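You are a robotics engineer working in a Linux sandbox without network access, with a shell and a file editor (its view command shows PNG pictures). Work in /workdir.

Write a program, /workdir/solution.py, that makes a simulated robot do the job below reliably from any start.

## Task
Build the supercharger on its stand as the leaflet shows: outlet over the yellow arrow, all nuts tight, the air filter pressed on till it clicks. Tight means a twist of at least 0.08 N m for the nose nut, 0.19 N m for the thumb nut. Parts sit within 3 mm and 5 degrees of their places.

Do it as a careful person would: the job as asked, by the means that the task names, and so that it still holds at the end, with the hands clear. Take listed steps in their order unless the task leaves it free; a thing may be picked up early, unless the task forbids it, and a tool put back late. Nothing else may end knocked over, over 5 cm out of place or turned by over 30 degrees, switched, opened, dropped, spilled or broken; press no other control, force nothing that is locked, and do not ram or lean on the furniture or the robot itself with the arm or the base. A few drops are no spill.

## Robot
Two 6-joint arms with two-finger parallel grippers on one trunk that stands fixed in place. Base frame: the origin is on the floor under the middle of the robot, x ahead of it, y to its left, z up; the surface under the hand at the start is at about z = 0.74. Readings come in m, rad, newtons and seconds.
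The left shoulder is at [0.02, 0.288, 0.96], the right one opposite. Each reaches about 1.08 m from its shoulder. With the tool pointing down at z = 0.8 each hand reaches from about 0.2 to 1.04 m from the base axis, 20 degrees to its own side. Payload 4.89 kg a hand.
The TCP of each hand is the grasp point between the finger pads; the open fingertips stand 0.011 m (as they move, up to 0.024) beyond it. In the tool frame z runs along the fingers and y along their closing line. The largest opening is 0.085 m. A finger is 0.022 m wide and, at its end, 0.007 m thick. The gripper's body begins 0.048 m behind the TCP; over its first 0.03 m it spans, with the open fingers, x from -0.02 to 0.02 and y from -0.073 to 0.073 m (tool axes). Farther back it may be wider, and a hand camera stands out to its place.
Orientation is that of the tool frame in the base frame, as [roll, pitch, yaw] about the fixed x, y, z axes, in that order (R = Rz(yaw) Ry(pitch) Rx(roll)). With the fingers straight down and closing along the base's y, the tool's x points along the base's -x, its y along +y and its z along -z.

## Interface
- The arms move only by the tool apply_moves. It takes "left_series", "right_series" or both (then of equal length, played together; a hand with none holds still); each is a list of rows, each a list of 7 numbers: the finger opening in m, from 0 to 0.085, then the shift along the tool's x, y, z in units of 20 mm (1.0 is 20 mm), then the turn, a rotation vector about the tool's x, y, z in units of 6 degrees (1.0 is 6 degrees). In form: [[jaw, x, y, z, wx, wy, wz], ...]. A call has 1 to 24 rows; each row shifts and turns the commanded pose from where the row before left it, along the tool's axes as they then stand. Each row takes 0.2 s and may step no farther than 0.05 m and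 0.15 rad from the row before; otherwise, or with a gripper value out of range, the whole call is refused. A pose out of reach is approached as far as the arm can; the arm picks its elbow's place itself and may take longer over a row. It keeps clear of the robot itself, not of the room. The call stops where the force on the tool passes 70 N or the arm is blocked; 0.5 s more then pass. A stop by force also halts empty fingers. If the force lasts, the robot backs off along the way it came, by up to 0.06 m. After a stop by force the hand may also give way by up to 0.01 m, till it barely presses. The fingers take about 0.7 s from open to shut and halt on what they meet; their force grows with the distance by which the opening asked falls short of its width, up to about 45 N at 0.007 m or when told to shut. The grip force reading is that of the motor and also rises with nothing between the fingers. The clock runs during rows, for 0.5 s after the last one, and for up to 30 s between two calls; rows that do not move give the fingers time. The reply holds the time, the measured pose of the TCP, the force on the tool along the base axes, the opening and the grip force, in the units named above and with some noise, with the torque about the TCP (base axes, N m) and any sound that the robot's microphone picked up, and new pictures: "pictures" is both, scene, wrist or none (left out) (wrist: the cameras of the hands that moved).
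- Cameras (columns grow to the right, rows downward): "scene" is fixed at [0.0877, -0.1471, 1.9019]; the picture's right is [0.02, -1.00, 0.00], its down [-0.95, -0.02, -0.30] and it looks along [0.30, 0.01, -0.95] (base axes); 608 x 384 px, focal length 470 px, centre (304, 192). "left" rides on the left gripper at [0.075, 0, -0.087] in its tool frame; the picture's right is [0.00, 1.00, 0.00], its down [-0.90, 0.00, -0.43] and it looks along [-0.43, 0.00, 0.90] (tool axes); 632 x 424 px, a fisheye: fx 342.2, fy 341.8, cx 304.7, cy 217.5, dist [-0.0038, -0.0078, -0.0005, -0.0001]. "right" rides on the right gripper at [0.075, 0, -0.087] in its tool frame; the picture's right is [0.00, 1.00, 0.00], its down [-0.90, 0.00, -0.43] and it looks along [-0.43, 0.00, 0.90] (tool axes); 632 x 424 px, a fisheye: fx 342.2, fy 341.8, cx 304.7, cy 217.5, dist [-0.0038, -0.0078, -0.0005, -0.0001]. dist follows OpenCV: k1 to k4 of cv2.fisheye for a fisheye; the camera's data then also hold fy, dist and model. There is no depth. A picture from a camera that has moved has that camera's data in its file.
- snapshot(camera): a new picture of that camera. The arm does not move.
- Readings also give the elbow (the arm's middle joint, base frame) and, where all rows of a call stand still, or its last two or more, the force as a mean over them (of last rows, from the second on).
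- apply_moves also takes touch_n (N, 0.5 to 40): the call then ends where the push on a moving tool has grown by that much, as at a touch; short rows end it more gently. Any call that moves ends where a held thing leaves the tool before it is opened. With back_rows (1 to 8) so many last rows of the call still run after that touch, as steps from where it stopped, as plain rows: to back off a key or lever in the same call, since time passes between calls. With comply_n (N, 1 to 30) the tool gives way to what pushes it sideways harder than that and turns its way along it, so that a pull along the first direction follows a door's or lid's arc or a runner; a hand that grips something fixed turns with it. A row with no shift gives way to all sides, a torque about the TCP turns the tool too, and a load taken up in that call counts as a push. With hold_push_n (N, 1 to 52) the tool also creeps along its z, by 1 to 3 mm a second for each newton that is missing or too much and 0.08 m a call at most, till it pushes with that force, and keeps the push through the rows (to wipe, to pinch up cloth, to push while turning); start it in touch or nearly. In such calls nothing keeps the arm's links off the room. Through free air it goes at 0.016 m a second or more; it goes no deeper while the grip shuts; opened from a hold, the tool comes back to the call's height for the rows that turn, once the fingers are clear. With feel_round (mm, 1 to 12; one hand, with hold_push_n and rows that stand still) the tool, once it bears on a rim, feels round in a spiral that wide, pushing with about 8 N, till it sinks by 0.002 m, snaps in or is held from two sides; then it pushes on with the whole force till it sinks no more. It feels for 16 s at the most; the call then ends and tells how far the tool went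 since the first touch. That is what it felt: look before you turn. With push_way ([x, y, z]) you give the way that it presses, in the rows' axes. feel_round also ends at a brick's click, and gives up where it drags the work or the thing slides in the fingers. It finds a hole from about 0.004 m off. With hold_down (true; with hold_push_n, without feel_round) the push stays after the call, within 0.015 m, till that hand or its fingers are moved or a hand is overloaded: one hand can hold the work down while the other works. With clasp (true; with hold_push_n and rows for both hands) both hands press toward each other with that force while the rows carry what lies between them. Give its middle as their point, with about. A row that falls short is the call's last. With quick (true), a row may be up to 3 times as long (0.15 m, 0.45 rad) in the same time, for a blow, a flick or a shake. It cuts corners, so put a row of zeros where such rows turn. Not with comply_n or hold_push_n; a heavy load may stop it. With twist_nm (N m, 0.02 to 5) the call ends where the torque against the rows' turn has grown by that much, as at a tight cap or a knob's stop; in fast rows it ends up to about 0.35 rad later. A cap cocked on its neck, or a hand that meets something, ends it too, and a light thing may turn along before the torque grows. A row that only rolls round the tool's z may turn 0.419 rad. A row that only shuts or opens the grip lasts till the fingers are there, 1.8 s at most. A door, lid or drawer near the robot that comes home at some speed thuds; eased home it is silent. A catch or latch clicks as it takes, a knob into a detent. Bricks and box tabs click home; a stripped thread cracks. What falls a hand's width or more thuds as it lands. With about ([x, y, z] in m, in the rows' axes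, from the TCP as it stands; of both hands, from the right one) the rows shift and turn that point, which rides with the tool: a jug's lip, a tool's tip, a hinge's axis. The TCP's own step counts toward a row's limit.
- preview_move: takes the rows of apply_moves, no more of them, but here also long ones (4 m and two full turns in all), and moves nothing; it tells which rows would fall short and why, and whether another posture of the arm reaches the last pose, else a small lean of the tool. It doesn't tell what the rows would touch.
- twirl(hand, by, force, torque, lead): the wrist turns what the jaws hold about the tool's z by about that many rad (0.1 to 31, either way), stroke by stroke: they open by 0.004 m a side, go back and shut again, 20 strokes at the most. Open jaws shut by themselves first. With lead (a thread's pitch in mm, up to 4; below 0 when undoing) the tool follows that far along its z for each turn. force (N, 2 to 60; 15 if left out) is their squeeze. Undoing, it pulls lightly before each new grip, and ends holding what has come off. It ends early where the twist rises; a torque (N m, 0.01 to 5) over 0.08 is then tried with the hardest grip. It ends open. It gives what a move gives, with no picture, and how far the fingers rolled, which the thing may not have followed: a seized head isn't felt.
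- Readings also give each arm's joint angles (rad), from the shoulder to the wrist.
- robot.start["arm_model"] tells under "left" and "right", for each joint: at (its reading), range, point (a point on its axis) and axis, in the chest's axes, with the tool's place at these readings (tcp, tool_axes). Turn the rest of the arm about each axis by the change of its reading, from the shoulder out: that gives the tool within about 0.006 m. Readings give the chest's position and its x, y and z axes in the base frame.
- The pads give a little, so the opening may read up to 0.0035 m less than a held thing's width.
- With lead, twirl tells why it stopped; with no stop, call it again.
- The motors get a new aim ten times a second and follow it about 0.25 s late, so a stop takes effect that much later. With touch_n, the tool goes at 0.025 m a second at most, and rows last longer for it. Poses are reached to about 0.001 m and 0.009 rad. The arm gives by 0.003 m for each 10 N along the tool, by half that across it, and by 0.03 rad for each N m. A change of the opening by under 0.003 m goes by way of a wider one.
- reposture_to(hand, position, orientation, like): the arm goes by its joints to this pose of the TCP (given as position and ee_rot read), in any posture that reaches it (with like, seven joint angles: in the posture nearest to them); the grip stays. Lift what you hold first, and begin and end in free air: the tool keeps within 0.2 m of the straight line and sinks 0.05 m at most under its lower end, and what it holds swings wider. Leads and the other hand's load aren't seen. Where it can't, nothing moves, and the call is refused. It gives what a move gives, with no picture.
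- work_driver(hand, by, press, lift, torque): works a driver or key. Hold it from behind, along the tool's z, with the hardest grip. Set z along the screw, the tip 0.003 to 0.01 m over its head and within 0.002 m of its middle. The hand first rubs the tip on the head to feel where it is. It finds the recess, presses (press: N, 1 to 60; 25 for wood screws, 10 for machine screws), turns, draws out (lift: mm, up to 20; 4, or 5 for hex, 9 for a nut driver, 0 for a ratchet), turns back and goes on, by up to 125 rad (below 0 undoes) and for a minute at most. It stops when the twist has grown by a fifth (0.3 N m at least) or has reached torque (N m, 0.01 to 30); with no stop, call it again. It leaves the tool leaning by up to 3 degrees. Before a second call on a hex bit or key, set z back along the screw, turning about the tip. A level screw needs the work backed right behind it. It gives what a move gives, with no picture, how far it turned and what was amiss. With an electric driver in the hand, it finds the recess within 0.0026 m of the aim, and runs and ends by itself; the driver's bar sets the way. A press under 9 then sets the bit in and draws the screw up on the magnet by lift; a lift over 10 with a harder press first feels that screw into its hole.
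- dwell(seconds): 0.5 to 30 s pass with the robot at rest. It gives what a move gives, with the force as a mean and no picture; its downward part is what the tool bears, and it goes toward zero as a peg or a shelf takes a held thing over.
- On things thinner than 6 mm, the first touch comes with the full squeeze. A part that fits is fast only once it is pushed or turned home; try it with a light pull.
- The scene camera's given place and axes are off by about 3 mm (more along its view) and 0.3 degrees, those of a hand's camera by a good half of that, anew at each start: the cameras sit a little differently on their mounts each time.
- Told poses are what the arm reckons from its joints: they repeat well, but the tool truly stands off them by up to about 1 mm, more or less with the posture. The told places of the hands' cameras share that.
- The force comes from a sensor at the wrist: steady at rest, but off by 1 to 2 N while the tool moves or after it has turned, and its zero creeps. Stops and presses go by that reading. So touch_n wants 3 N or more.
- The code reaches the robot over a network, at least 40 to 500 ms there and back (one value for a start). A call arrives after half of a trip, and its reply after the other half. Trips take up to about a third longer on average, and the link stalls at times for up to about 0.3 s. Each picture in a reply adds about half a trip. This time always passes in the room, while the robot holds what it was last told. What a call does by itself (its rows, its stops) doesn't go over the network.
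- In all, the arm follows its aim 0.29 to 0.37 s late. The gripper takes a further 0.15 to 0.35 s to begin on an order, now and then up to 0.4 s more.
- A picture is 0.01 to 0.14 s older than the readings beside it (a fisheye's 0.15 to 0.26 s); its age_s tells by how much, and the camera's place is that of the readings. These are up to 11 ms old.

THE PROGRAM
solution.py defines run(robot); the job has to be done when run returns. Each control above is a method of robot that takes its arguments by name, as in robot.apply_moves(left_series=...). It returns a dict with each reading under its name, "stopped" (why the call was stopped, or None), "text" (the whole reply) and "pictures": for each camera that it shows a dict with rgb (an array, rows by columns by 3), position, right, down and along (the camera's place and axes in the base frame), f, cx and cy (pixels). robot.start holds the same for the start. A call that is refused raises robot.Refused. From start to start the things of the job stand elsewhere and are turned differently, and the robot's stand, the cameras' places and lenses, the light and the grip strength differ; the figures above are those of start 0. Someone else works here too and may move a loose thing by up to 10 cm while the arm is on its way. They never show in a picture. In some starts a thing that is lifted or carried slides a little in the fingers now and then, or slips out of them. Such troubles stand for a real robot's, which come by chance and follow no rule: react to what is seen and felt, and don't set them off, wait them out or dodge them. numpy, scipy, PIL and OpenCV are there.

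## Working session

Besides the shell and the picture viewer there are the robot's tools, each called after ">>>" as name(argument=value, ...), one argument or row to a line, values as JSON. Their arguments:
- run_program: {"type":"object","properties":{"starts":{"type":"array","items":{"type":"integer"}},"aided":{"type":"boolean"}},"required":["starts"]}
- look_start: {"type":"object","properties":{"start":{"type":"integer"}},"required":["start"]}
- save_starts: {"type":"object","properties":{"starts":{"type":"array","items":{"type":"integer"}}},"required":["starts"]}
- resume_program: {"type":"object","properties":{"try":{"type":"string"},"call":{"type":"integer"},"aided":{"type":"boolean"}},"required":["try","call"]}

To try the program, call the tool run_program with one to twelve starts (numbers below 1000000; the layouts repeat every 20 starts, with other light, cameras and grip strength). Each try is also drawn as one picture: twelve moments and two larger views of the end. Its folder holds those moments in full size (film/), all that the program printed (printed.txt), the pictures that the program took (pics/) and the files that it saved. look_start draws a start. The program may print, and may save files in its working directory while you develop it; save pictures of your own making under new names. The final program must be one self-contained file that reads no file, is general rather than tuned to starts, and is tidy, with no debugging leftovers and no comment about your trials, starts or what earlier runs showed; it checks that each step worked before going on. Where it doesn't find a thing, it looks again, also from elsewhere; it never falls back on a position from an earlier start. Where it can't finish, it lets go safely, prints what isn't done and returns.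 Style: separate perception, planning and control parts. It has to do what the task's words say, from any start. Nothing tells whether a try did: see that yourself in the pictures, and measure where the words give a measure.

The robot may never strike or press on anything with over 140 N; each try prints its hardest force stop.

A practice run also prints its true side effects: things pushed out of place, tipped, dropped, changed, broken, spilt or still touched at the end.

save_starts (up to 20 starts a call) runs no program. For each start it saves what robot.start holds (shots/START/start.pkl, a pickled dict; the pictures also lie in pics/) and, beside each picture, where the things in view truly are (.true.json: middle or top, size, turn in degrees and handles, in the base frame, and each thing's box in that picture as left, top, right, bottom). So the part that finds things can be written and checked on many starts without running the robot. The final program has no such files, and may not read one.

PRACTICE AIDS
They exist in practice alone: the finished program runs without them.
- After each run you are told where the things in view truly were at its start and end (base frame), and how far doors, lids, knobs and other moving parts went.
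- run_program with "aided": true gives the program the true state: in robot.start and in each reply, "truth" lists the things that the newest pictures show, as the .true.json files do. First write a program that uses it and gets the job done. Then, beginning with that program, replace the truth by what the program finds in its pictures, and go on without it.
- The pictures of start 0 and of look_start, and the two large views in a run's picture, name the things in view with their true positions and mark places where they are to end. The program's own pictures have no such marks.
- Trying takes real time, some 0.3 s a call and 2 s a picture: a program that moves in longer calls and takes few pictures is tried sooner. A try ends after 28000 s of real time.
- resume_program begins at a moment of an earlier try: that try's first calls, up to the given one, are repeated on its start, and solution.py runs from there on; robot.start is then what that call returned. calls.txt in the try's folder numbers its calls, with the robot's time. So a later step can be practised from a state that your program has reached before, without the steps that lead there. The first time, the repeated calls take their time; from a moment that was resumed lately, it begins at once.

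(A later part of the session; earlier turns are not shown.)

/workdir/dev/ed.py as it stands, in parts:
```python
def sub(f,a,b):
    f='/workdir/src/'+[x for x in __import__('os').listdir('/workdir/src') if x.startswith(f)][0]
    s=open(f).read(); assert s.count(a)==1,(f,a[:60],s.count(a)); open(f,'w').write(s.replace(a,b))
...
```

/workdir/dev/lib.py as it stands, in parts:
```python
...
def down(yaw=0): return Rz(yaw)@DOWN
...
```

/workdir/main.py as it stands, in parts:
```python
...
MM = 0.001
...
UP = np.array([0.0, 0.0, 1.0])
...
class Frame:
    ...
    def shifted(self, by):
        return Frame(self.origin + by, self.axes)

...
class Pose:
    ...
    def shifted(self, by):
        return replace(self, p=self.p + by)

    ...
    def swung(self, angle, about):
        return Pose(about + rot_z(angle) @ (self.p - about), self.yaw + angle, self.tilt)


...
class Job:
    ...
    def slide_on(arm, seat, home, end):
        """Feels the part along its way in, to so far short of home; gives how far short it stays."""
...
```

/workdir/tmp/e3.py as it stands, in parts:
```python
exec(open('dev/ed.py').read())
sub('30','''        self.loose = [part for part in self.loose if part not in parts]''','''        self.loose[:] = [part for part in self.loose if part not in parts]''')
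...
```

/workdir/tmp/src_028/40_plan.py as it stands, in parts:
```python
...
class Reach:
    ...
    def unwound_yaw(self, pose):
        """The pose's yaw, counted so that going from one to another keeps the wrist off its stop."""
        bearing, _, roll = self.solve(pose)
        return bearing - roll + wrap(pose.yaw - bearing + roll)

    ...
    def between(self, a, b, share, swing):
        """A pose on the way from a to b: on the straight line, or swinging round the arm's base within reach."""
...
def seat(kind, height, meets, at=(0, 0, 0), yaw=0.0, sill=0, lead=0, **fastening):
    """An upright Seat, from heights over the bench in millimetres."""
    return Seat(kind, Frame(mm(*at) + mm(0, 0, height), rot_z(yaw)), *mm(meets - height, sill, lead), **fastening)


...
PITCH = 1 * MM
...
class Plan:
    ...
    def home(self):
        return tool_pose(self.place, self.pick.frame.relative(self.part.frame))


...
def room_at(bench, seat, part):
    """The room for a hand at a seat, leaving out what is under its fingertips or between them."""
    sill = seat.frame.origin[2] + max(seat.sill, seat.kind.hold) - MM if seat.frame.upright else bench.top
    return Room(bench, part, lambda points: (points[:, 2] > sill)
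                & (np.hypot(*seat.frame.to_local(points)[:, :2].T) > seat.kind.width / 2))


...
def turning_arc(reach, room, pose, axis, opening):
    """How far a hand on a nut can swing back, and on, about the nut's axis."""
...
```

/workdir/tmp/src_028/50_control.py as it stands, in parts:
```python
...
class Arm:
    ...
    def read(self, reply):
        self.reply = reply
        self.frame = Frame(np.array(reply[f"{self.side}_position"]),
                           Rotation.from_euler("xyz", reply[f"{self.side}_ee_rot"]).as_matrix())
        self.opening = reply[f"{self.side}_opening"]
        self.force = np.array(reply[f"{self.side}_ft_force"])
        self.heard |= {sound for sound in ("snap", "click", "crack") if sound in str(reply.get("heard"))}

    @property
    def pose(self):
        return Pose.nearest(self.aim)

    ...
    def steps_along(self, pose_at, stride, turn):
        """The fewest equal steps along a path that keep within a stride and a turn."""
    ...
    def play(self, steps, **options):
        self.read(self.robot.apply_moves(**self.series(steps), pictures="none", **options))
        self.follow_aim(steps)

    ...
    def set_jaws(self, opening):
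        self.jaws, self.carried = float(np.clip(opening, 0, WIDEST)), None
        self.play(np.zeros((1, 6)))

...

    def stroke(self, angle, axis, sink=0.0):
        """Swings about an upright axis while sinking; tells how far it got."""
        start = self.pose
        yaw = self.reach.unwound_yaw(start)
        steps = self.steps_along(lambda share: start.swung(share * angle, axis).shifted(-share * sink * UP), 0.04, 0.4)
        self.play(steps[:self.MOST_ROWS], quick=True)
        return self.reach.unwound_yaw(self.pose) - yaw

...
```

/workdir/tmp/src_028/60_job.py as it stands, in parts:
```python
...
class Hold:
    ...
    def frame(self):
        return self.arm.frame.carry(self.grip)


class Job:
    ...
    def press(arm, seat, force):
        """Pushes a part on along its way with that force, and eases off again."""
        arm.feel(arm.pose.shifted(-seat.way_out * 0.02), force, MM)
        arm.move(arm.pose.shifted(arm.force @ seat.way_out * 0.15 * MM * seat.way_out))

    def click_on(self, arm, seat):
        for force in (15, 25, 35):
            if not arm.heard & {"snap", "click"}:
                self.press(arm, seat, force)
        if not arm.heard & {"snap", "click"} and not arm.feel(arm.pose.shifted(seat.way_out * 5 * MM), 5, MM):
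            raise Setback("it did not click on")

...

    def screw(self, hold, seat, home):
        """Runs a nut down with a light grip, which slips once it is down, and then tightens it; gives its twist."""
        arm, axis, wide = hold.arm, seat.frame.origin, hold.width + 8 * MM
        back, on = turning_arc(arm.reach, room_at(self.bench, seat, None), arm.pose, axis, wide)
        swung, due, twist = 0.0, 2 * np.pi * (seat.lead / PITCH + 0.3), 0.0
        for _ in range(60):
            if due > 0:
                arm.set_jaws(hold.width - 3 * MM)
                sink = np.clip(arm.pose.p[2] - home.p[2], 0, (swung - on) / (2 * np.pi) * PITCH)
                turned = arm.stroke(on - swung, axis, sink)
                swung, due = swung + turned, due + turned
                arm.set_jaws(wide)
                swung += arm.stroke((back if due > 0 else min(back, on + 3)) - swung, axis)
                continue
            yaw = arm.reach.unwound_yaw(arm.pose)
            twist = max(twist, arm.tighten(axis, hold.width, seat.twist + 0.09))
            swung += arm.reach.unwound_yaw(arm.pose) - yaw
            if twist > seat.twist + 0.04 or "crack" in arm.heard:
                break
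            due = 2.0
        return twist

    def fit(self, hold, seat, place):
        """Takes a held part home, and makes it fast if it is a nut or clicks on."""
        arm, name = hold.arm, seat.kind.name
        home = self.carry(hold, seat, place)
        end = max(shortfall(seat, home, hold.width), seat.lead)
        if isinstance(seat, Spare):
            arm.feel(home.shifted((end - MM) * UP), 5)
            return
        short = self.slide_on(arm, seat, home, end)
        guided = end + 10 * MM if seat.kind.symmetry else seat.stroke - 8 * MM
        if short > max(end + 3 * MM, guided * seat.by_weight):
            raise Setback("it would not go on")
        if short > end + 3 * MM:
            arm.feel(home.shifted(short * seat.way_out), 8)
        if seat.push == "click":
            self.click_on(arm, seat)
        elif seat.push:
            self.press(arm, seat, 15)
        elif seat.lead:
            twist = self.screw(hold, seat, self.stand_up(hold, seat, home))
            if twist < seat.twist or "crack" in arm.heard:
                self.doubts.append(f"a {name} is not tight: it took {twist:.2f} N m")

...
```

```bash
cd /workdir; sed -n 125,215p src/40_plan.py; cat src/10_kit.py | sed -n 60,137p
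```

```text
        swept = [reach.between(a.at(z), b.at(z), share, True)
                 for share in np.linspace(0, 1, 3 + int(gap(a.p, b.p) / 0.025 + turn / 0.25))]
        rise = max(0.0, self.bench.top + 0.085 - min(pose.frame.to_world(body)[:, 2].min() for pose in swept))
        while rise < 0.3 and any(min(self.around(pose.frame.to_world(body)), self.for_limbs(reach, pose)) < 0.012
                                 for pose in (pose.shifted(rise * UP) for pose in swept)):
            rise += 0.01
        return z + rise


@dataclass(frozen=True, eq=False)
class Seat:
    """Where a part belongs. It comes in against the z axis of the frame."""
    kind: Kind
    frame: Frame
    stroke: float          # how far from home it first meets what it goes on or into
    sill: float = 0.0      # the fingertips must stay so far over its foot
    lead: float = 0.0      # for a nut: how far from home its thread takes
    twist: float = 0.0     # for a nut: the twist that counts as tight, in N m
    push: str = ""         # for a part that is pushed home: "press" or "click"
    LEEWAY = 4 * MM        # the least room that a plan leaves round the hand

    @property
    def way_out(self):
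        return self.frame.axes[:, 2]

    @property
    def by_weight(self):
        """Whether the part goes home and stays there by its own weight."""
        return not self.lead and not self.push

    def on(self, stand):
        return replace(self, frame=stand.carry(self.frame))

    @cached_property
    def choices(self):
        """All ways of sitting there that are equally good."""
        return [self.frame.carry(turn).carry(flip) for turn in turns(self.kind.symmetry or 24)
                for flip in [Frame()] + [Frame(UP * self.kind.height, HEADFIRST)] * self.kind.reversible]

    def holds(self, part):
        """Grasps for taking a part there, with their costs. A short part that is on its side is stood up first."""
        return [(0.0, *grasp) for grasp in grasps(part) if part.frame.upright or part.kind.height > 40 * MM]

    def places(self, plan):
        """Where a part that is picked that way may end, with the costs."""
        return [(0.0, place) for place in self.choices]


@dataclass(frozen=True, eq=False)
class Spare(Seat):
    """Free places on the bench, where a part is set down as it was, or else tipped toward the way it has to be."""
    spots: tuple = ()      # in the seat's frame, the best first
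    tipping: bool = False
    LEEWAY = 2.5 * MM

    def holds(self, part):
        return [(cost, pick, width) for cost, some in ((0.0, grasps(part)), (3.0, makeshift_grasps(part)))
                for pick, width in some if not self.tipping or tips_toward_use(part, pick)]

    def places(self, plan):
        rest = resting(self.kind, tipped(plan.part, plan.pick) if self.tipping else plan.part.frame.axes)
        return [(0.5 * rank, self.frame.carry(turn.shifted(spot)).carry(rest))
                for rank, spot in enumerate(self.spots) for turn in turns(12)]


def seat(kind, height, meets, at=(0, 0, 0), yaw=0.0, sill=0, lead=0, **fastening):
    """An upright Seat, from heights over the bench in millimetres."""
    return Seat(kind, Frame(mm(*at) + mm(0, 0, height), rot_z(yaw)), *mm(meets - height, sill, lead), **fastening)


LEAFLET_STEPS = [
    seat(ROTOR, 2, 26), seat(STATOR, 20, 146), seat(JACKET, 23, 146),
    *[seat(SPACER, 26, 144, stud) for stud in STUDS],
    seat(PLATE, 81, 146), seat(BEARING, 87, 146, sill=13.5), seat(SEAL, 89, 146), seat(COLLAR, 99, 146, sill=7.5),
    seat(WHEEL, 109, 146), seat(NOSE_NUT, 135.5, 146, lead=6.3, twist=0.08), seat(VOLUTE, 89, 155, yaw=-90 * DEG),
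    *[seat(THUMB_NUT, 124.5, 144, stud, lead=6.5, twist=0.19) for stud in STUDS],
    Seat(COUPLER, Frame(mm(-46.5, -74.8, 108), rot_z(-90 * DEG) @ LYING), 36 * MM, push="press"),
    seat(FILTER, 147, 159, push="click")]

PITCH = 1 * MM
SPARE = 12 * MM         # the jaws open so much wider than a part
STEEPEST = 52 * DEG


def pinch(point, yaw, tilt, width):
    """The pose in which pads that are shut to a width have their lowest corner level with a point between them."""
    inset = PAD_HALF_WIDTH * (1 - 0.8 * min(abs(tilt) / (45 * DEG), 1))
    tips = (point + np.sign(tilt) * (PAD_HALF_WIDTH * np.cos(tilt) - inset) * heading(yaw)
            + PAD_HALF_WIDTH * abs(np.sin(tilt)) * UP)
    pose = Pose(tips, yaw, tilt)
    return pose.shifted(-fingertip(width) * pose.frame.axes[:, 2])
    height=144, radius=12, width=10, hold=105)
STATOR = kind("stator", [
    tube(22.6, 0, 5, "copper", bore=13, crisp="foot"), tube(23.8, 5, 45, "dark", crisp="sides"),
    tube(23, 45, 50, "copper", bore=13, crisp="top")],
    height=50, radius=24, width=48, hold=38, reversible=True)
JACKET = kind("cooling jacket", [tube(28.9, 0.5, 57.5, "red", bore=24.5)],
              height=58, radius=29, width=58, hold=48, reversible=True)
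SPACER = kind("spacer", [tube(6.8, 0.3, 54.6, "black", crisp="outline sides")],
              height=55, radius=7, width=13.5, hold=41, count=4, reversible=True)
PLATE = kind("back plate", [
    tube(56, 0, 8, "grey", bore=13.2), tube(20, 8, 18, "grey", bore=13.2),
    *[box((50, 66), (-7, 7), (0, 8), "grey", axes=rot_z(angle), crisp="") for angle in QUARTERS],
    *[tube(10, 0.5, 8, "grey ear", bore=4.5, at=stud) for stud in STUDS]],
    height=18, radius=81, width=40, hold=9.5, symmetry=4)
BEARING = kind("bearing", [
    tube(13, 0.3, 11.5, "steel", bore=5.3), tube(13, 11, 11.6, "grey", bore=11, crisp=""),
    tube(11, 11, 12, "rose", bore=7.6, crisp="top")],
    height=12, radius=13, width=26, hold=6, reversible=True)
SEAL = kind("seal ring", [tube(29, 0, 16, "green", bore=20)],
            height=16, radius=29, width=58, hold=4, reversible=True)
COLLAR = kind("shaft collar", [tube(8.4, 0.3, 9.7, "copper", bore=5.2)],
              height=10, radius=8.5, width=16.5, hold=3, reversible=True)
WHEEL = kind("compressor wheel", [
    tube(30, 0, 2.5, "gold"), tube(22, 2.5, 8, "gold", crisp=""), tube(15, 8, 20, "gold", crisp=""),
    tube(8.7, 20, 26.3, "gold", bore=5.1, crisp="top")],
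    height=26, radius=30, width=58.5, hold=0.9, tapers=True)
NOSE_NUT = kind("nose nut", [
    tube(8.5, 0, 10.8, "purple", crisp="sides foot"), Ball(8.9 * MM, "purple", Frame(mm(0, 0, 10.8)))],
    height=20, radius=9, width=17.2, hold=3, tapers=True)
VOLUTE = kind("volute", [
    tube(54, 0, 30, "steel", crisp=""), tube(38, 30, 44, "grey", bore=22.5, crisp=""),
    tube(25.8, 44, 70, "grey", bore=22.5),
    *[tube(9, 0.5, 30, "steel", bore=4.5, at=stud, crisp="sides foot") for stud in STUDS],
    *[tube(9, 30, 36.7, "grey ear", bore=4.5, at=stud, crisp="top") for stud in STUDS],
    tube(16, 0, 60, "steel", at=(0, -46.5, 20), axes=LYING, crisp="sides"),
    tube(16, 60, 110, "grey pipe", at=(0, -46.5, 20), axes=LYING, crisp="sides top")],
    height=70, radius=81, width=52, hold=47, symmetry=1)
THUMB_NUT = kind("thumb nut", [tube(6.2, 0, 5.5, "gold", crisp="sides foot"), tube(12.2, 5.5, 16.8, "gold", bore=3.2)],
                 height=17, radius=12.5, width=24.8, hold=4, count=4)
COUPLER = kind("outlet coupler", [tube(20.5, 0, 46, "blue", bore=16.5)],
               height=46, radius=20.5, width=40.7, hold=10, reversible=True)
FILTER = kind("air filter", [
    tube(29.5, 1, 13, "black"), tube(28, 13, 50, "red", crisp=""), tube(25.9, 50, 54.5, "black")],
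    height=55, radius=30, width=53, hold=32)
PLAINEST_FIRST = [SEAL, NOSE_NUT, COUPLER, PLATE, VOLUTE, WHEEL, JACKET, FILTER, STATOR, THUMB_NUT, BEARING, COLLAR,
                  SPACER, ROTOR]

ROTOR_IN_RACK = Frame(mm(0, 0, 10))
FULL_RACK = Shape(*RACK.solids, *ROTOR.shape.placed(ROTOR_IN_RACK))

WIDEST = 0.085
PALM = 0.048
PAD_HALF_WIDTH = 0.011
CAMERA = mm(75, 0, -87)


def fingertip(opening):
    """How far the fingertips stand beyond the TCP."""
    return np.sqrt(0.05715 ** 2 - (opening / 2 - 0.0049) ** 2) - 0.0325


def fingers(opening_mm):
    """Pads and linkage in the tool's frame."""
    half, tip = opening_mm / 2, fingertip(opening_mm * MM) / MM
    links = [(11, half, half + 7.5, tip - 38, tip), (14, half, half + 20, tip - 45, tip - 34),
             (20, half, half + 32, tip - 66, tip - 41), (20, min(half, 20), 66, -95, -62),
             (14, half, (half + 32 + 66) / 2, -62, tip - 60)]
    return Shape(*[box((-depth, depth), (side * inner, side * outer), (low, high), "black")
                   for side in (-1, 1) for depth, inner, outer, low, high in links])


@lru_cache(maxsize=None)
def hand_points(opening_mm):
    """Points on the fingers, body, camera and wrist in the tool's frame."""
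    near = Shape(*fingers(opening_mm).solids, box((-20, 20), (-45, 45), (-95, -48), "black"))
    far = Shape(tube(45, -300, -78, "black"), box((35, 100), (-25, 25), (-130, -72), "black"))
    return np.vstack([near.shell(5 * MM)[0], far.shell(10 * MM)[0]])
```

```bash
cd /workdir; rm -rf tmp/src_030; cp -r src tmp/src_030; cat dev/ed.py; grep -n "def turning_arc" -A22 src/40_plan.py; cat > tmp/e1.py <<'EOF'
exec(open('dev/ed.py').read())
s=open('src/50_control.py').read()
i=s.index('    def stroke(self, angle, axis, sink=0.0):')
s=s[:i].rstrip()+'''


class Crank:
    """A hand round a nut, which it turns about its upright axis within the arc that it has room for."""

    def __init__(self, arm, axis, width, arc, lowest):
        self.arm, self.axis, self.width, self.lowest = arm, axis, width, lowest
        self.back, self.on = arc
        self.swung = 0.0

    def swing(self, angle, pace=0.4, sink=0.0):
        """Swings about the axis, by so much a row, while sinking; tells how far it got."""
        arm, start = self.arm, self.arm.pose
        steps = arm.steps_along(lambda share: start.swung(share * angle, self.axis).shifted(-share * sink * UP), 0.04, pace)
        arm.play(steps[:arm.MOST_ROWS], quick=True)
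        angle = arm.reach.unwound_yaw(arm.pose) - arm.reach.unwound_yaw(start)
        self.swung += angle
        return angle

    def release(self):
        self.arm.set_jaws(self.width + 8 * MM)

    def turn(self, angle, hard=False):
        """Turns the nut on, stroke by stroke, with the hardest grip or with a light one that slips once it is down."""
        for _ in range(50):
            self.arm.set_jaws(0 if hard else self.width - 3 * MM)
            stroke = self.swung - self.on
            sink = np.clip(self.arm.pose.p[2] - self.lowest, 0, stroke / (2 * np.pi) * PITCH)
            angle += self.swing(-stroke, 0.15 if hard else 0.4, sink)
            self.release()
            self.swing((self.back if angle > 0 else min(self.back, self.on + 3)) - self.swung)
            if angle <= 0:
                return

    @property
    def twist(self):
        """The torque on the tool about the axis; it grows as the nut resists."""
        return self.arm.torque[2] + np.cross(self.arm.frame.origin - self.axis, self.arm.force)[2]

    def tighten(self, target):
        """Turns the nut on in small steps with the hardest grip, till it takes that twist; gives the most that it took."""
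        self.release()
        slack = most = self.twist
        self.arm.set_jaws(0)
        for _ in range(30):
            self.swing(-0.03)
            most = max(most, self.twist)
            if most - slack > target:
                break
        self.release()
        return most - max(slack, self.twist)
'''
open('src/50_control.py','w').write(s)
sub('50','''        self.force = np.array(reply[f"{self.side}_ft_force"])
''','''        self.force = np.array(reply[f"{self.side}_ft_force"])
        self.torque = np.array(reply[f"{self.side}_ft_torque"])
''')
sub('50','''    @property
    def empty(self):''','''    @property
    def clicked(self):
        return bool(self.heard & {"snap", "click"})

    @property
    def empty(self):''')
between('60','    def screw(self, hold, seat, home):','    def fit(self, hold, seat, place):','''    def screw(self, hold, seat, home):
        """Runs a nut down and tightens it; gives the twist that it took."""
        arm, axis = hold.arm, seat.frame.origin
        arc = turning_arc(arm.reach, room_at(self.bench, seat, None), arm.pose, axis, hold.width + 8 * MM)
        crank = Crank(arm, axis, hold.width, arc, home.p[2])
        crank.turn(2 * np.pi * (seat.lead / PITCH + 0.3))
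        twist, margin = 0.0, 0.04
        for _ in range(14):
            was_down, twist = twist > 0.7 * seat.twist, max(twist, crank.tighten(seat.twist + 0.09))
            if twist > seat.twist + margin or "crack" in arm.heard:
                break
            # Pads that slip on a nut that is down still drive it on by its corners in long, hard strokes.
            crank.turn(5.0 if was_down else 2.0, hard=was_down)
            margin -= 0.02 * was_down
        return twist

''')
sub('60','''            if not arm.heard & {"snap", "click"}:
                self.press(arm, seat, force)
        if not arm.heard & {"snap", "click"} and not''','''            if not arm.clicked:
                self.press(arm, seat, force)
        if not arm.clicked and not''')
EOF
python3 tmp/e1.py; sed -n '/def screw/,/def put_back/p' src/60_job.py
```

```text
def sub(f,a,b):
    f='/workdir/src/'+[x for x in __import__('os').listdir('/workdir/src') if x.startswith(f)][0]
    s=open(f).read(); assert s.count(a)==1,(f,a[:60],s.count(a)); open(f,'w').write(s.replace(a,b))
def between(f,a,b,new):
    f='/workdir/src/'+[x for x in __import__('os').listdir('/workdir/src') if x.startswith(f)][0]
    s=open(f).read(); assert s.count(a)==1,(f,a,s.count(a)); i=s.index(a); j=s.index(b,i+1) if b else len(s); open(f,'w').write(s[:i]+new+s[j:])
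410:def turning_arc(reach, room, pose, axis, opening):
411-    """How far a hand on a nut can swing back, and on, about the nut's axis."""
412-    def farthest(step):
413-        angle = 0.0
414-        while abs(angle) < 2 * np.pi:
415-            swung = pose.swung(angle + step, axis)
416-            if not reach.allows(swung) or room.for_arm(reach, swung, opening) < Seat.LEEWAY:
417-                break
418-            angle += step
419-        return angle
420-
421-    return farthest(0.1), farthest(-0.1)
    def screw(self, hold, seat, home):
        """Runs a nut down and tightens it; gives the twist that it took."""
        arm, axis = hold.arm, seat.frame.origin
        arc = turning_arc(arm.reach, room_at(self.bench, seat, None), arm.pose, axis, hold.width + 8 * MM)
        crank = Crank(arm, axis, hold.width, arc, home.p[2])
        crank.turn(2 * np.pi * (seat.lead / PITCH + 0.3))
        twist, margin = 0.0, 0.04
        for _ in range(14):
            was_down, twist = twist > 0.7 * seat.twist, max(twist, crank.tighten(seat.twist + 0.09))
            if twist > seat.twist + margin or "crack" in arm.heard:
                break
            # Pads that slip on a nut that is down still drive it on by its corners in long, hard strokes.
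            crank.turn(5.0 if was_down else 2.0, hard=was_down)
            margin -= 0.02 * was_down
        return twist

    def fit(self, hold, seat, place):
        """Takes a held part home, and makes it fast if it is a nut or clicks on."""
        arm, name = hold.arm, seat.kind.name
        home = self.carry(hold, seat, place)
        end = max(shortfall(seat, home, hold.width), seat.lead)
        if isinstance(seat, Spare):
            arm.feel(home.shifted((end - MM) * UP), 5)
            return
        short = self.slide_on(arm, seat, home, end)
        guided = end + 10 * MM if seat.kind.symmetry else seat.stroke - 8 * MM
        if short > max(end + 3 * MM, guided * seat.by_weight):
            raise Setback("it would not go on")
        if short > end + 3 * MM:
            arm.feel(home.shifted(short * seat.way_out), 8)
        if seat.push == "click":
            self.click_on(arm, seat)
        elif seat.push:
            self.press(arm, seat, 15)
        elif seat.lead:
            twist = self.screw(hold, seat, self.stand_up(hold, seat, home))
            if twist < seat.twist or "crack" in arm.heard:
                self.doubts.append(f"a {name} is not tight: it took {twist:.2f} N m")

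    def put_back(self, hold, seat):
```

```bash
cd /workdir; cat > tmp/e2.py <<'EOF'
exec(open('dev/ed.py').read())
sub('60','''        short = self.slide_on(arm, seat, home, end)
        guided''','''        short = self.slide_on(arm, seat, home, end)
        if seat.push == "click" and arm.clicked:
            return
        guided''')
EOF
python3 tmp/e2.py; cat src/00_head.py; sed -n 1,60p src/10_kit.py
```

```text
"""Builds the supercharger on its stand, in the order of the leaflet.

Sections: geometry, the kit, perception, planning, control, the job.
Lengths are in metres and angles in radians unless a name says otherwise.
"""
import heapq
from contextlib import suppress
from copy import copy
from dataclasses import dataclass, field, replace
from functools import cached_property, lru_cache
from itertools import count, cycle, islice

import cv2
import numpy as np
from scipy.optimize import least_squares
from scipy.spatial import Delaunay, cKDTree
from scipy.spatial.transform import Rotation

# ======================================================================
# Geometry
# ======================================================================

MM = 0.001
DEG = np.pi / 180
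UP = np.array([0.0, 0.0, 1.0])
LEVERS = np.repeat([1, 0.05], 3)        # a turn counts as the shift that it makes 5 cm out
FINGERS_DOWN = np.diag([-1.0, 1.0, -1.0])


def rot_z(angle):
    c, s = np.cos(angle), np.sin(angle)
    return np.array([[c, -s, 0], [s, c, 0], [0, 0, 1]])


def rot_y(angle):
    c, s = np.cos(angle), np.sin(angle)
    return np.array([[c, 0, s], [0, 1, 0], [-s, 0, c]])


def wrap(angle, period=2 * np.pi):
    return (angle + period / 2) % period - period / 2


def heading(angle):
    return np.array([np.cos(angle), np.sin(angle), 0.0])


def unit(v):
    return v / (np.linalg.norm(v, axis=-1, keepdims=True) + 1e-12)


def gap(a, b):
    """Distance between two points as seen from above."""
    return float(np.hypot(a[0] - b[0], a[1] - b[1]))


def at_height(p, z):
    return np.array([p[0], p[1], z])


def mm(*values):
    return np.array(values, float) * MM


def grid(*ticks):
    return np.stack(np.meshgrid(*ticks, indexing="ij"), -1).reshape(-1, len(ticks))


@dataclass(frozen=True, eq=False)
class Frame:
    """Place of a thing: the middle of its foot, and its axes as columns."""
    origin: np.ndarray = field(default_factory=lambda: np.zeros(3))
    axes: np.ndarray = field(default_factory=lambda: np.eye(3))

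    @property
    def yaw(self):
        return float(np.arctan2(-self.axes[0, 1], self.axes[1, 1]))

    @property
    def upright(self):
        """Whether it stands on its foot or on its head."""
        return abs(self.axes[2, 2]) > 0.9

    @property
    def inverse(self):
        return self.relative(Frame())

    def to_world(self, points):
        return np.asarray(points) @ self.axes.T + self.origin

    def to_local(self, points):
        return (np.asarray(points) - self.origin) @ self.axes

    def carry(self, inner):
        return Frame(self.to_world(inner.origin), self.axes @ inner.axes)

    def relative(self, outer):
        return Frame(self.to_local(outer.origin), self.axes.T @ outer.axes)

    def step_to(self, other):
        """Shift and rotation vector from this frame to the other, along this one's axes."""
        step = self.relative(other)
        return np.r_[step.origin, Rotation.from_matrix(step.axes).as_rotvec()]

    def distance_to(self, other):
        return float(np.linalg.norm(self.step_to(other) * LEVERS))

    def stepped(self, step):
        return self.carry(Frame(step[:3], Rotation.from_rotvec(step[3:]).as_matrix()))

    def shifted(self, by):
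        return Frame(self.origin + by, self.axes)

    def turned(self, turn, about):
        return Frame(about + turn @ (self.origin - about), turn @ self.axes)


@dataclass(frozen=True, eq=False)
class Pose:
    """A tool pose with a level closing line; tilt swings the fingertips toward the heading yaw."""
    p: np.ndarray
    yaw: float
    tilt: float = 0.0

    @classmethod
    def nearest(cls, frame):
        along = frame.axes[:, 2]
        return cls(frame.origin, frame.yaw, float(np.arctan2(along @ heading(frame.yaw), -along[2])))

    @cached_property
    def frame(self):
        return Frame(self.p, rot_z(self.yaw) @ rot_y(-self.tilt) @ FINGERS_DOWN)

    def shifted(self, by):
        return replace(self, p=self.p + by)

    def at(self, z):
        return replace(self, p=at_height(self.p, z))

    def swung(self, angle, about):
        return Pose(about + rot_z(angle) @ (self.p - about), self.yaw + angle, self.tilt)


def outside_by(excess):
    """Signed distance to a body, from how far a point exceeds it along each of its directions."""
    return np.linalg.norm(np.maximum(excess, 0), axis=-1) + np.minimum(excess.max(-1), 0)


def circle(radius, z):
    """Points round a circle about the z axis, and their tangents."""
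    angle = np.linspace(0, 2 * np.pi, int(np.clip(radius / (0.3 * MM), 20, 90)), endpoint=False)
    c, s = np.cos(angle), np.sin(angle)
    return np.c_[radius * c, radius * s, np.full_like(c, z)], np.c_[-s, c, np.zeros_like(c)]


def segment(a, b):
    """Points along a straight line, and their tangents."""
    count = int(np.clip(np.linalg.norm(b - a) / (2 * MM), 1, 30))
    share = (np.arange(count)[:, None] + 0.5) / count
    return a + share * (b - a), np.tile(unit(b - a), (count, 1))


@dataclass(frozen=True, eq=False)
class Tube:
    """A cylinder about the z axis of its frame; crisp names those of its edges that show in a picture."""
    radius: float
    low: float
    high: float
    bore: float
    paint: str
    crisp: str
    frame: Frame

    @property
    def bounds(self):
        return np.array([[-self.radius, -self.radius, self.low], [self.radius, self.radius, self.high]])

    @property
    def hull(self):
        return np.vstack([circle(self.radius, z)[0][::2] for z in np.linspace(self.low, self.high, 3)])

    def distance(self, q, hollow):
        rho = np.hypot(q[..., 0], q[..., 1])
        across = np.maximum(rho - self.radius, self.bore - rho if hollow and self.bore else -1)
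        return outside_by(np.stack([across, np.maximum(self.low - q[..., 2], q[..., 2] - self.high)], -1))

    def edges(self, eye):
        found = [circle(r, z) for r in (self.radius, self.bore) if r
                 for end, z in (("foot", self.low), ("top", self.high)) if end in self.crisp]
        for z, end_shows in ((self.low, eye[2] < self.low), (self.high, eye[2] > self.high)) * ("outline" in self.crisp):
            points, tangents = circle(self.radius, z)
            outermost = (points[:, :2] @ eye[:2] > self.radius ** 2) != end_shows
            found.append((points[outermost], tangents[outermost]))
        span = np.hypot(eye[0], eye[1])
        if span > self.radius and "sides" in self.crisp:
            for side in (-1, 1):
                foot = self.radius * heading(np.arctan2(eye[1], eye[0]) + side * np.arccos(self.radius / span))
                found.append(segment(foot + self.low * UP, foot + self.high * UP))
        return found


@dataclass(frozen=True, eq=False)
class Ball:
    radius: float
    paint: str
    frame: Frame

    @property
    def bounds(self):
        return np.outer([-1, 1], np.full(3, self.radius))

    @property
    def hull(self):
        return self.radius * unit(grid(*np.linspace(*self.bounds, 4).T))

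    def distance(self, q, hollow):
        return np.linalg.norm(q, axis=-1) - self.radius

    def edges(self, eye):
        sine = self.radius / np.linalg.norm(eye)
        facing = Rotation.align_vectors([eye], [UP])[0]
        return [tuple(facing.apply(v) for v in circle(self.radius * np.sqrt(1 - sine ** 2), self.radius * sine))]


@dataclass(frozen=True, eq=False)
class Box:
    bounds: np.ndarray
    paint: str
    crisp: str
    frame: Frame

    @property
    def hull(self):
        return grid(*np.linspace(*self.bounds, 5).T)

    def distance(self, q, hollow):
        return outside_by(np.maximum(self.bounds[0] - q, q - self.bounds[1]))

    def edges(self, eye):
        corner = grid(*self.bounds.T)
        return [segment(corner[i], corner[i | bit]) for i in range(8) for bit in (1, 2, 4)
                if not i & bit and ("sides" if bit == 1 else "top" if i & 1 else "foot") in self.crisp]


def tube(radius, low, high, paint, bore=0, crisp="top sides foot", at=(0, 0, 0), axes=np.eye(3)):
    """A Tube, from sizes in millimetres."""
    return Tube(*mm(radius, low, high, bore), paint, crisp, Frame(mm(*at), axes))


def box(x, y, z, paint, crisp="top sides foot", axes=np.eye(3)):
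    """A Box, from its three ranges in millimetres."""
    return Box(np.sort(np.array([x, y, z]).T * MM, axis=0), paint, crisp, Frame(axes=axes))


class Shape:
    """A rigid thing as a union of painted solids; other solids round it may hide some of its edges."""

    def __init__(self, *solids, among=()):
        self.solids, self.among = solids, among

    def placed(self, frame):
        """The solids as they stand when the shape is at that place."""
        return [replace(solid, frame=frame.carry(solid.frame)) for solid in self.solids]

    def distance(self, points, hollow=True):
        return np.min([s.distance(s.frame.to_local(points), hollow) for s in self.solids], axis=0)

    @lru_cache(maxsize=None)
    def shell(self, step, offset=0.0):
        """Points a step apart on the outside, or that far off it, with their normals and paints."""
        points, normals, paints = [], [], []
        for solid in self.solids:
            low, high = solid.bounds + np.array([[-1], [1]]) * (offset + 0.45 * step)
            q = grid(*[np.linspace(a, b, int((b - a) / step) + 2) for a, b in zip(low, high)])
            miss = solid.distance(q, False) - offset
            q, miss = q[abs(miss) < step / 2], miss[abs(miss) < step / 2]
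            normal = unit(np.stack([solid.distance(q + d, False) - solid.distance(q - d, False)
                                    for d in 1e-5 * np.eye(3)], -1))
            q = q - normal * miss[:, None]
            keep = self.distance(solid.frame.to_world(q + 0.1 * MM * normal), not offset) > offset
            if not offset:
                keep &= solid.distance(q, True) < 0.1 * MM
            points.append(solid.frame.to_world(q[keep]))
            normals.append(normal[keep] @ solid.frame.axes.T)
            paints += [solid.paint] * keep.sum()
        return np.vstack(points), np.vstack(normals), np.array(paints)

    def hides(self, points, eye):
        """Which points the shape covers as seen from the eye."""
        steps = 0.4 * MM * np.arange(2, 40) ** 1.6
        rays = points[:, None] + unit(eye - points)[:, None] * steps[:, None]
        return (self.distance(rays) < -0.12 * MM).any(axis=1)

    def edges(self, eye):
        """The edge points that show from the eye, and their tangents."""
        points, tangents = [], []
        for solid in self.solids:
            others = [other for other in self.solids if other is not solid and other.paint == solid.paint]
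            for p, t in solid.edges(solid.frame.to_local(eye)):
                p = solid.frame.to_world(p)
                free = Shape(*others).distance(p) > 0.1 * MM if others else np.ones(len(p), bool)
                points.append(p[free])
                tangents.append(t[free] @ solid.frame.axes.T)
        points, tangents = np.vstack(points), np.vstack(tangents)
        shown = ~Shape(*self.solids, *self.among).hides(points, eye)
        return points[shown], tangents[shown]


# ======================================================================
# The kit and the hand (sizes in millimetres)
# ======================================================================

QUARTERS = np.arange(4) * 90 * DEG
STUDS = [71 * heading(angle) for angle in QUARTERS]
STUD_TOP = 144 * MM
SHAFT_TOP = 146 * MM
LYING = rot_y(90 * DEG)
HEADFIRST = rot_y(180 * DEG)
BENCH_TOP = 0.74
CRADLE = 3 * MM

STAND = Shape(
    box((-95.1, 95.1), (-95.1, 95.1), (0, 10), "slate", crisp="top"),
    box((-46, -36), (-78, -42), (9, 10.3), "gold", crisp=""),
    box((-76, -62), (-75, -25), (9, 10.3), "gold", crisp=""),
    *[tube(3.7, 10, 13, "grey", crisp="top", at=corner) for corner in grid([-86, 86], [-86, 86], [0])],
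    tube(44, 10, 26, "grey", bore=28.8, crisp="top"),
    tube(28.7, 10, 20, "grey", crisp=""),
    tube(13, 20, 20.6, "copper", bore=9.3, crisp="top"),
    *[box((40, 71), (-9, 9), (10, 26), "grey", crisp="top", axes=rot_z(angle)) for angle in QUARTERS],
    *[tube(10.6, 10, 26, "grey", crisp="top", at=stud) for stud in STUDS],
    *[tube(2.75, 26, 143, "steel", crisp="sides", at=stud) for stud in STUDS],
    *[tube(2.1, 143, 144, "steel", crisp="top", at=stud) for stud in STUDS])
RACK = Shape(
    box((-25, 25), (-23, 177), (0, 8), "grey"),
    tube(16, 8, 22, "grey"),
    *[tube(2.5, 8, 28, "steel", at=(0, 48 + 36 * peg, 0), crisp="") for peg in range(4)])
LEANING = rot_y(-63 * DEG)
LEAFLET = Shape(box((0, 300), (-210, 210), (-2, 0), "grey", crisp="top", axes=LEANING))
LEAFLET_FOOT = Shape(*[box(x, y, (-1, 0), paint, axes=LEANING) for paint, x, y in (
    ("grey", (0, 25), (-210, 210)), ("grey", (25, 150), (-210, -185)), ("grey", (25, 150), (185, 210)),
    ("bench", (-30, 0), (-240, 240)), ("bench", (0, 100), (-240, -210)), ("bench", (0, 100), (210, 240)))])


@dataclass(frozen=True, eq=False)
class Kind:
    """A sort of part: what it looks like and how it is held."""
    name: str
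    shape: Shape
    height: float
    radius: float
    width: float           # between the pads
    hold: float            # height of the fingertips over its foot
    count: int = 1
    symmetry: int = 0      # how often it repeats in a turn; 0 if it is round
    reversible: bool = False
    tapers: bool = False   # it offers no hold higher up


def kind(name, solids, height, radius, width, hold, **traits):
    return Kind(name, Shape(*solids), *mm(height, radius, width, hold), **traits)


ROTOR = kind("rotor", [
    tube(11.5, 24, 61, "dark", crisp="sides foot"), tube(9.5, 61, 65, "dark", crisp=""),
    tube(7, 65, 79.3, "steel"), tube(4.9, 0, 132, "steel", crisp="top sides"), tube(2.8, 132, 144, "steel")],
    height=144, radius=12, width=10, hold=105)
```

```bash
cd /workdir; cat src/20_see.py
```

```text
# ======================================================================
# Perception
# ======================================================================

GLANCE = 8      # so few points are tried at each place in the first pass of a search


def ramp(x, zero, one):
    return np.clip((x - zero) / (one - zero), 0, 1)


def paint_maps(rgb):
    """How well each pixel fits each paint, judged against the colour of the bench top."""
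    rgb = cv2.GaussianBlur(rgb.astype(np.float32), (0, 0), 0.7)
    log = np.log(rgb + 8)
    redness, yellowness, light = log[..., 0] - log[..., 1], log[..., 1] - log[..., 2], log.max(-1)
    bench = (redness > 0.02) & (redness < 0.35) & (yellowness > 0.12) & (yellowness < 0.6) & (light > np.log(70))
    if not bench.any():
        bench[:] = True
    r, y, v = (channel - np.median(channel[bench]) for channel in (redness, yellowness, light))
    glare = 0.6 * ramp(rgb[..., 0], 225, 250) * ramp(y, -0.25, -0.12)
    neutral = ramp(y, -0.07, -0.15) * ramp(y, -0.6, -0.45) * ramp(abs(r + 0.1), 0.25, 0.15)
    return {
        "bench": ramp(np.hypot(r, y), 0.1, 0.06) * ramp(v, -0.9, -0.6),
        "black": ramp(v, -1.0, -2.1) * ramp(r, 0.5, 0.3),
        "dark": ramp(v, -0.7, -1.7) * ramp(r, 0.5, 0.3),
        "slate": neutral * ramp(v, 0.15, -0.1) * ramp(v, -1.6, -1.3),
        "grey": neutral * ramp(v, -1.1, -0.6),
        "red": ramp(r, 0.35, 0.6) * ramp(y - 0.3 * r, -0.15, -0.3),
        "copper": np.maximum(ramp(r, 0.08, 0.25) * ramp(y - 0.3 * r, -0.4, -0.25) * ramp(y - r, 0.35, 0.1), glare),
        "rose": ramp(r - 0.42 * y, 0.03, 0.09) * ramp(y - 0.4 * r, 0.0, -0.08) * ramp(v, -0.5, -0.2) * ramp(r, 1, 0.7),
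        "gold": np.maximum(ramp(y, 0.15, 0.35) * ramp(y - r, 0.0, 0.2) * ramp(r, -0.3, -0.15), glare),
        "green": ramp(r, -0.25, -0.45) * ramp(y, -0.25, -0.1),
        "blue": ramp(y, -0.5, -0.7) * ramp(r, -0.2, -0.4),
        "purple": ramp(y, -0.4, -0.7) * ramp(r, -0.05, 0.1)}


def told_camera(picture):
    return Frame(np.array(picture["position"]), np.array([picture[k] for k in ("right", "down", "along")]).T)


class View:
    """One picture with its camera; a hand's picture also knows the hand that is in it."""

    def __init__(self, picture, tool=None, opening=None, mount=Frame()):
        self.picture, self.tool = picture, tool
        self.camera = told_camera(picture).carry(mount)
        self.paints = {name: (255 * image).astype(np.uint8) for name, image in paint_maps(picture["rgb"]).items()}
        self.tones = cv2.GaussianBlur((picture["rgb"].astype(np.float32) / 255) ** 1.2, (0, 0), 0.8)
        self.sight = np.full(picture["rgb"].shape[:2], 2, np.float32)      # how far down from the eye each pixel sees
        if tool:
            self.sight[-20:] = 0
            self.sight = self.without(fingers(round(opening / MM)).placed(tool)).sight

    @property
    def eye(self):
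        return self.camera.origin

    def project(self, points, camera=None):
        q = (camera or self.camera).to_local(points)
        lens = self.picture
        if lens.get("model") == "fisheye":
            off_axis = np.hypot(q[..., 0], q[..., 1]) + 1e-12
            angle = np.arctan2(off_axis, q[..., 2])
            scale = angle * np.polyval([*lens["dist"][::-1], 1], np.minimum(angle, 1.5) ** 2) / off_axis
        else:
            scale = 1 / np.maximum(q[..., 2], 1e-6)
        centre = [lens["cx"] - 0.5, lens["cy"] - 0.5]
        return q[..., :2] * scale[..., None] * [lens["f"], lens.get("fy", lens["f"])] + centre

    @staticmethod
    def sample(image, pixels):
        """The image between its pixels, and zero outside it."""
        table = pixels.reshape(-1, pixels.shape[-2], 2).astype(np.float32)
        values = np.concatenate([cv2.remap(image, table[i:i + 30000], None, cv2.INTER_LINEAR)
                                 for i in range(0, len(table), 30000)])
        return values.reshape(pixels.shape[:-1] + image.shape[2:])

    def paint(self, name, pixels):
        return self.sample(self.paints[name], pixels) / 255

    def remounted(self, mount):
        view = copy(self)
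        view.camera = told_camera(self.picture).carry(mount)
        return view

    def behind(self, solids, margin=-MM):
        """This view less what the solids may hide, which is whatever they cover that is lower than their tops."""
        sight = np.full_like(self.sight, 2)
        for hull in sorted((solid.frame.to_world(solid.hull) for solid in solids), key=lambda hull: hull[:, 2].max()):
            outline = cv2.convexHull(self.project(hull).astype(np.int32))
            cv2.fillConvexPoly(sight, outline, max(0, self.eye[2] - hull[:, 2].max() - margin))
        view = copy(self)
        view.sight = np.minimum(self.sight, cv2.erode(sight, np.ones((7, 7))))
        return view

    def without(self, solids):
        """This view with the given solids blotted out."""
        return self.behind(solids, np.inf)

    def frames(self, points):
        """Which points lie within the picture's borders."""
        pixels = self.project(points)
        return ((pixels > 0) & (pixels < self.sight.shape[::-1])).all(-1)

    def sees(self, pixels, heights):
        return self.sample(self.sight, pixels) > self.eye[2] - heights

    def shows(self, point):
        return self.sees(self.project(point[None]), point[2])[0]


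@lru_cache(maxsize=None)
def swatches(shape, slack):
    """For each paint, points on the shape; and points just beside it. All come with their normals.

    A second word after a paint marks a feature that is judged by itself. Bare steel is not judged.
    """
    extent = max(np.ptp(solid.bounds, axis=0).max() for solid in shape.solids)
    step = max(extent / 60, 0.8 * MM)
    skin, skin_normals, paints = shape.shell(step)
    halo, halo_normals, _ = shape.shell(1.5 * step, 3.5 * MM + extent / 50 + slack)
    shuffled = np.random.default_rng(0).permutation
    patches = {}
    for paint in sorted(set(paints) - {"steel"}):
        chosen = shuffled(np.flatnonzero(paints == paint))
        patches[paint] = skin[chosen], skin_normals[chosen]
    corners = np.vstack([solid.frame.to_world(solid.hull) for solid in shape.solids])
    chosen = shuffled(np.flatnonzero((halo_normals @ corners.T).max(1) < (halo_normals * halo).sum(1) + extent / 20))
    return patches, (halo[chosen], halo_normals[chosen])


def likeness(shape, origins, axes, views, count=200, slack=0.0):
    """For each place, how far the pictures show the shape's paints on it and not beside it (1 at best).

    With slack, a place that is off by about that much still does well. Glossy black faces
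    that are seen aslant mirror what is round them, so they count for little.
    """
    patches, halo = swatches(shape, slack)

    def mean_paint(points, normals, paints, weigh, unseen):
        points, normals = points @ axes.T, normals @ axes.T
        total, weight = np.zeros((len(paints), len(origins))), np.zeros(len(origins))
        for view in views:
            near = view.frames(origins + points.mean(0))
            if near.any():
                placed = origins[near, None] + points
                pixels = view.project(placed)
                share = weigh(unit(view.eye - origins[near] - points.mean(0)) @ normals.T)
                share *= view.sees(pixels, placed[..., 2]) / (share.sum(1, keepdims=True) + 1e-9)
                share *= share.sum(1, keepdims=True)
                weight[near] += share.sum(1)
                total[:, near] += [(share * (view.paint(paint.split()[0], pixels) - unseen)).sum(1) for paint in paints]
        return unseen + total / np.maximum(weight, min(0.15 * len(views), 0.6))

    contrast = np.vstack([mean_paint(points[:count], normals[:count], [paint],
                                     lambda facing: facing.clip(0) ** (3 if paint == "black" else 1), 0)
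                          for paint, (points, normals) in patches.items()])
    if count > GLANCE and "bench" not in patches:
        contrast -= mean_paint(halo[0][:2 * count], halo[1][:2 * count], list(patches),
                               lambda facing: np.exp(-(facing / 0.25) ** 2), 1)
    contrast = contrast.clip(0)
    return contrast.mean(0) if slack else (contrast.mean(0) + contrast.min(0)) / 2


def painted_middle(shape):
    return np.mean([points.mean(0) for points, _ in swatches(shape, 0.0)[0].values()], axis=0)


def climb(shape, frame, views, step, turn):
    """Slides and turns a place on the level to where the likeness is greatest."""
    around = grid(np.arange(-2, 3), np.arange(-2, 3), [0]) / 2
    middle = painted_middle(shape)
    for scale, slack in ((1, step / 2), (1, 0.0), (0.5, 0.0), (0.5, 0.0), (0.2, 0.0)):
        turned = [frame.turned(rot_z(a), frame.to_world(middle)) for a in {0, -turn * scale, turn * scale}]
        scores = np.array([likeness(shape, f.origin + around * step * scale, f.axes, views, 150, slack)
                           for f in turned])
        which, where = np.unravel_index(scores.argmax(), scores.shape)
        frame = turned[which].shifted(around[where] * step * scale)
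    return float(scores.max()), frame


def search(shape, rests, spots, step, views, most):
    """The likeliest places of a shape that rests in one of the given ways on one of the spots."""
    scores = np.ones((len(rests), len(spots)))
    for count, keep in ((GLANCE, scores.size), (30, 8000), (120, 400))[2 * (scores.size <= 400):]:
        chosen = scores >= max(0.08, np.sort(scores, axis=None)[-min(keep, scores.size)])
        scores[:] = 0
        for row, rest, short in zip(scores, rests, chosen):
            short = np.flatnonzero(short)
            for some in (short[i:i + 2000] for i in range(0, len(short), 2000)):
                row[some] = likeness(shape, spots[some] + rest.origin, rest.axes, views, count, step / 2)
    found = []
    while len(found) < most and scores.max() > 0.08:
        which, where = np.unravel_index(scores.argmax(), scores.shape)
        score, frame = climb(shape, rests[which].shifted(spots[where]), views, step, 6 * DEG * (len(rests) > 1))
        if len(rests) > 1:
            turned = [rest.shifted(frame.carry(rests[which].inverse).origin) for rest in rests]
            best = max(turned, key=lambda f: likeness(shape, f.origin[None], f.axes, views, 100, step / 2)[0])
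            score, frame = max((score, frame), climb(shape, best, views, step / 2, 6 * DEG), key=lambda item: item[0])
        found.append((score, frame))
        scores[:, np.linalg.norm(spots - spots[where], axis=1) < 3 * step] = 0
    return sorted(found, key=lambda item: -item[0])


def trace_edges(view, camera, points, tangents, reach):
    """Looks across each expected edge for a true one: which points show, the normals, and the offsets in pixels."""
    pixels = view.project(points, camera)
    normals = unit(view.project(points + 0.1 * MM * tangents, camera) - pixels)[:, ::-1] * [1, -1]
    offsets = np.arange(-reach - 1, reach + 1.01, 0.5)
    across = pixels[:, None] + offsets[:, None] * normals[:, None]
    profile = view.sample(view.tones, across)
    slope = np.linalg.norm((profile[:, 2:] - profile[:, :-2]) / (profile.mean(1, keepdims=True) + 0.08), axis=-1)
    before, here, after = slope[:, :-2], slope[:, 1:-1], slope[:, 2:]
    merit = (here >= before) * (here > after) * (here > 0.042) * np.sqrt(here) * np.exp(-(offsets[2:-2] / reach) ** 2)
    best = np.arange(len(points)), merit.argmax(1)
    finer = 0.25 * (after - before)[best] / np.maximum((2 * here - before - after)[best], 1e-6)
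    miss = np.where(merit[best] > 0, offsets[2:-2][best[1]] + finer, np.nan)
    return view.sees(across, points[:, 2:]).all(1), pixels, normals, miss


@dataclass(frozen=True)
class Fit:
    frame: Frame
    mount: Frame       # how the camera sits off its told place
    support: float     # share of the expected edges that the pictures show


def fit_edges(shape, frame, views, spread, mount_spread=(0,) * 6, reaches=(5, 3, 2, 2), axes=np.eye(3)):
    """Moves a shape onto the edges in the pictures.

    The spreads say how far the shape may shift along and turn about the given axes, and the camera likewise.
    """
    spread = np.r_[spread, mount_spread]
    free = np.flatnonzero(spread)
    pivot = Frame(frame.origin, axes)

    def place(x):
        values = np.zeros(12)
        values[free] = x * spread[free]
        return pivot.stepped(values[:6]).carry(pivot.relative(frame)), Frame().stepped(values[6:])

    def residuals(x, traces):
        moved, mount = place(x)
        out = [((view.project(moved.to_world(points), view.camera.carry(mount)) - pixels) * normals).sum(1)
               for view, points, pixels, normals in traces]
        out = [2.5 * np.sign(e) * np.sqrt(np.log1p((e / softness) ** 2) * 30 / max(len(e), 30)) * softness
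               for e in out]
        return np.concatenate(out + [x])

    x = np.zeros(len(free))
    outlines = [(view, *shape.edges(frame.to_local(view.eye))) for view in views]
    for reach in reaches:
        moved, mount = place(x)
        softness, traces, misses = reach / 4, [], [[]]
        for view, points, tangents in (outline for outline in outlines if len(outline[1])):
            shown, pixels, normals, miss = trace_edges(view, view.camera.carry(mount), moved.to_world(points),
                                                       tangents @ moved.axes.T, reach)
            misses.append(miss[shown])
            good = shown & np.isfinite(miss)
            traces.append((view, points[good], (pixels + miss[:, None] * normals)[good], normals[good]))
        x = least_squares(residuals, x, args=(traces,), max_nfev=12).x
    misses = np.concatenate(misses)
    return Fit(*place(x), float((abs(misses) < 1.2).sum() / max(len(misses), 20)))
```

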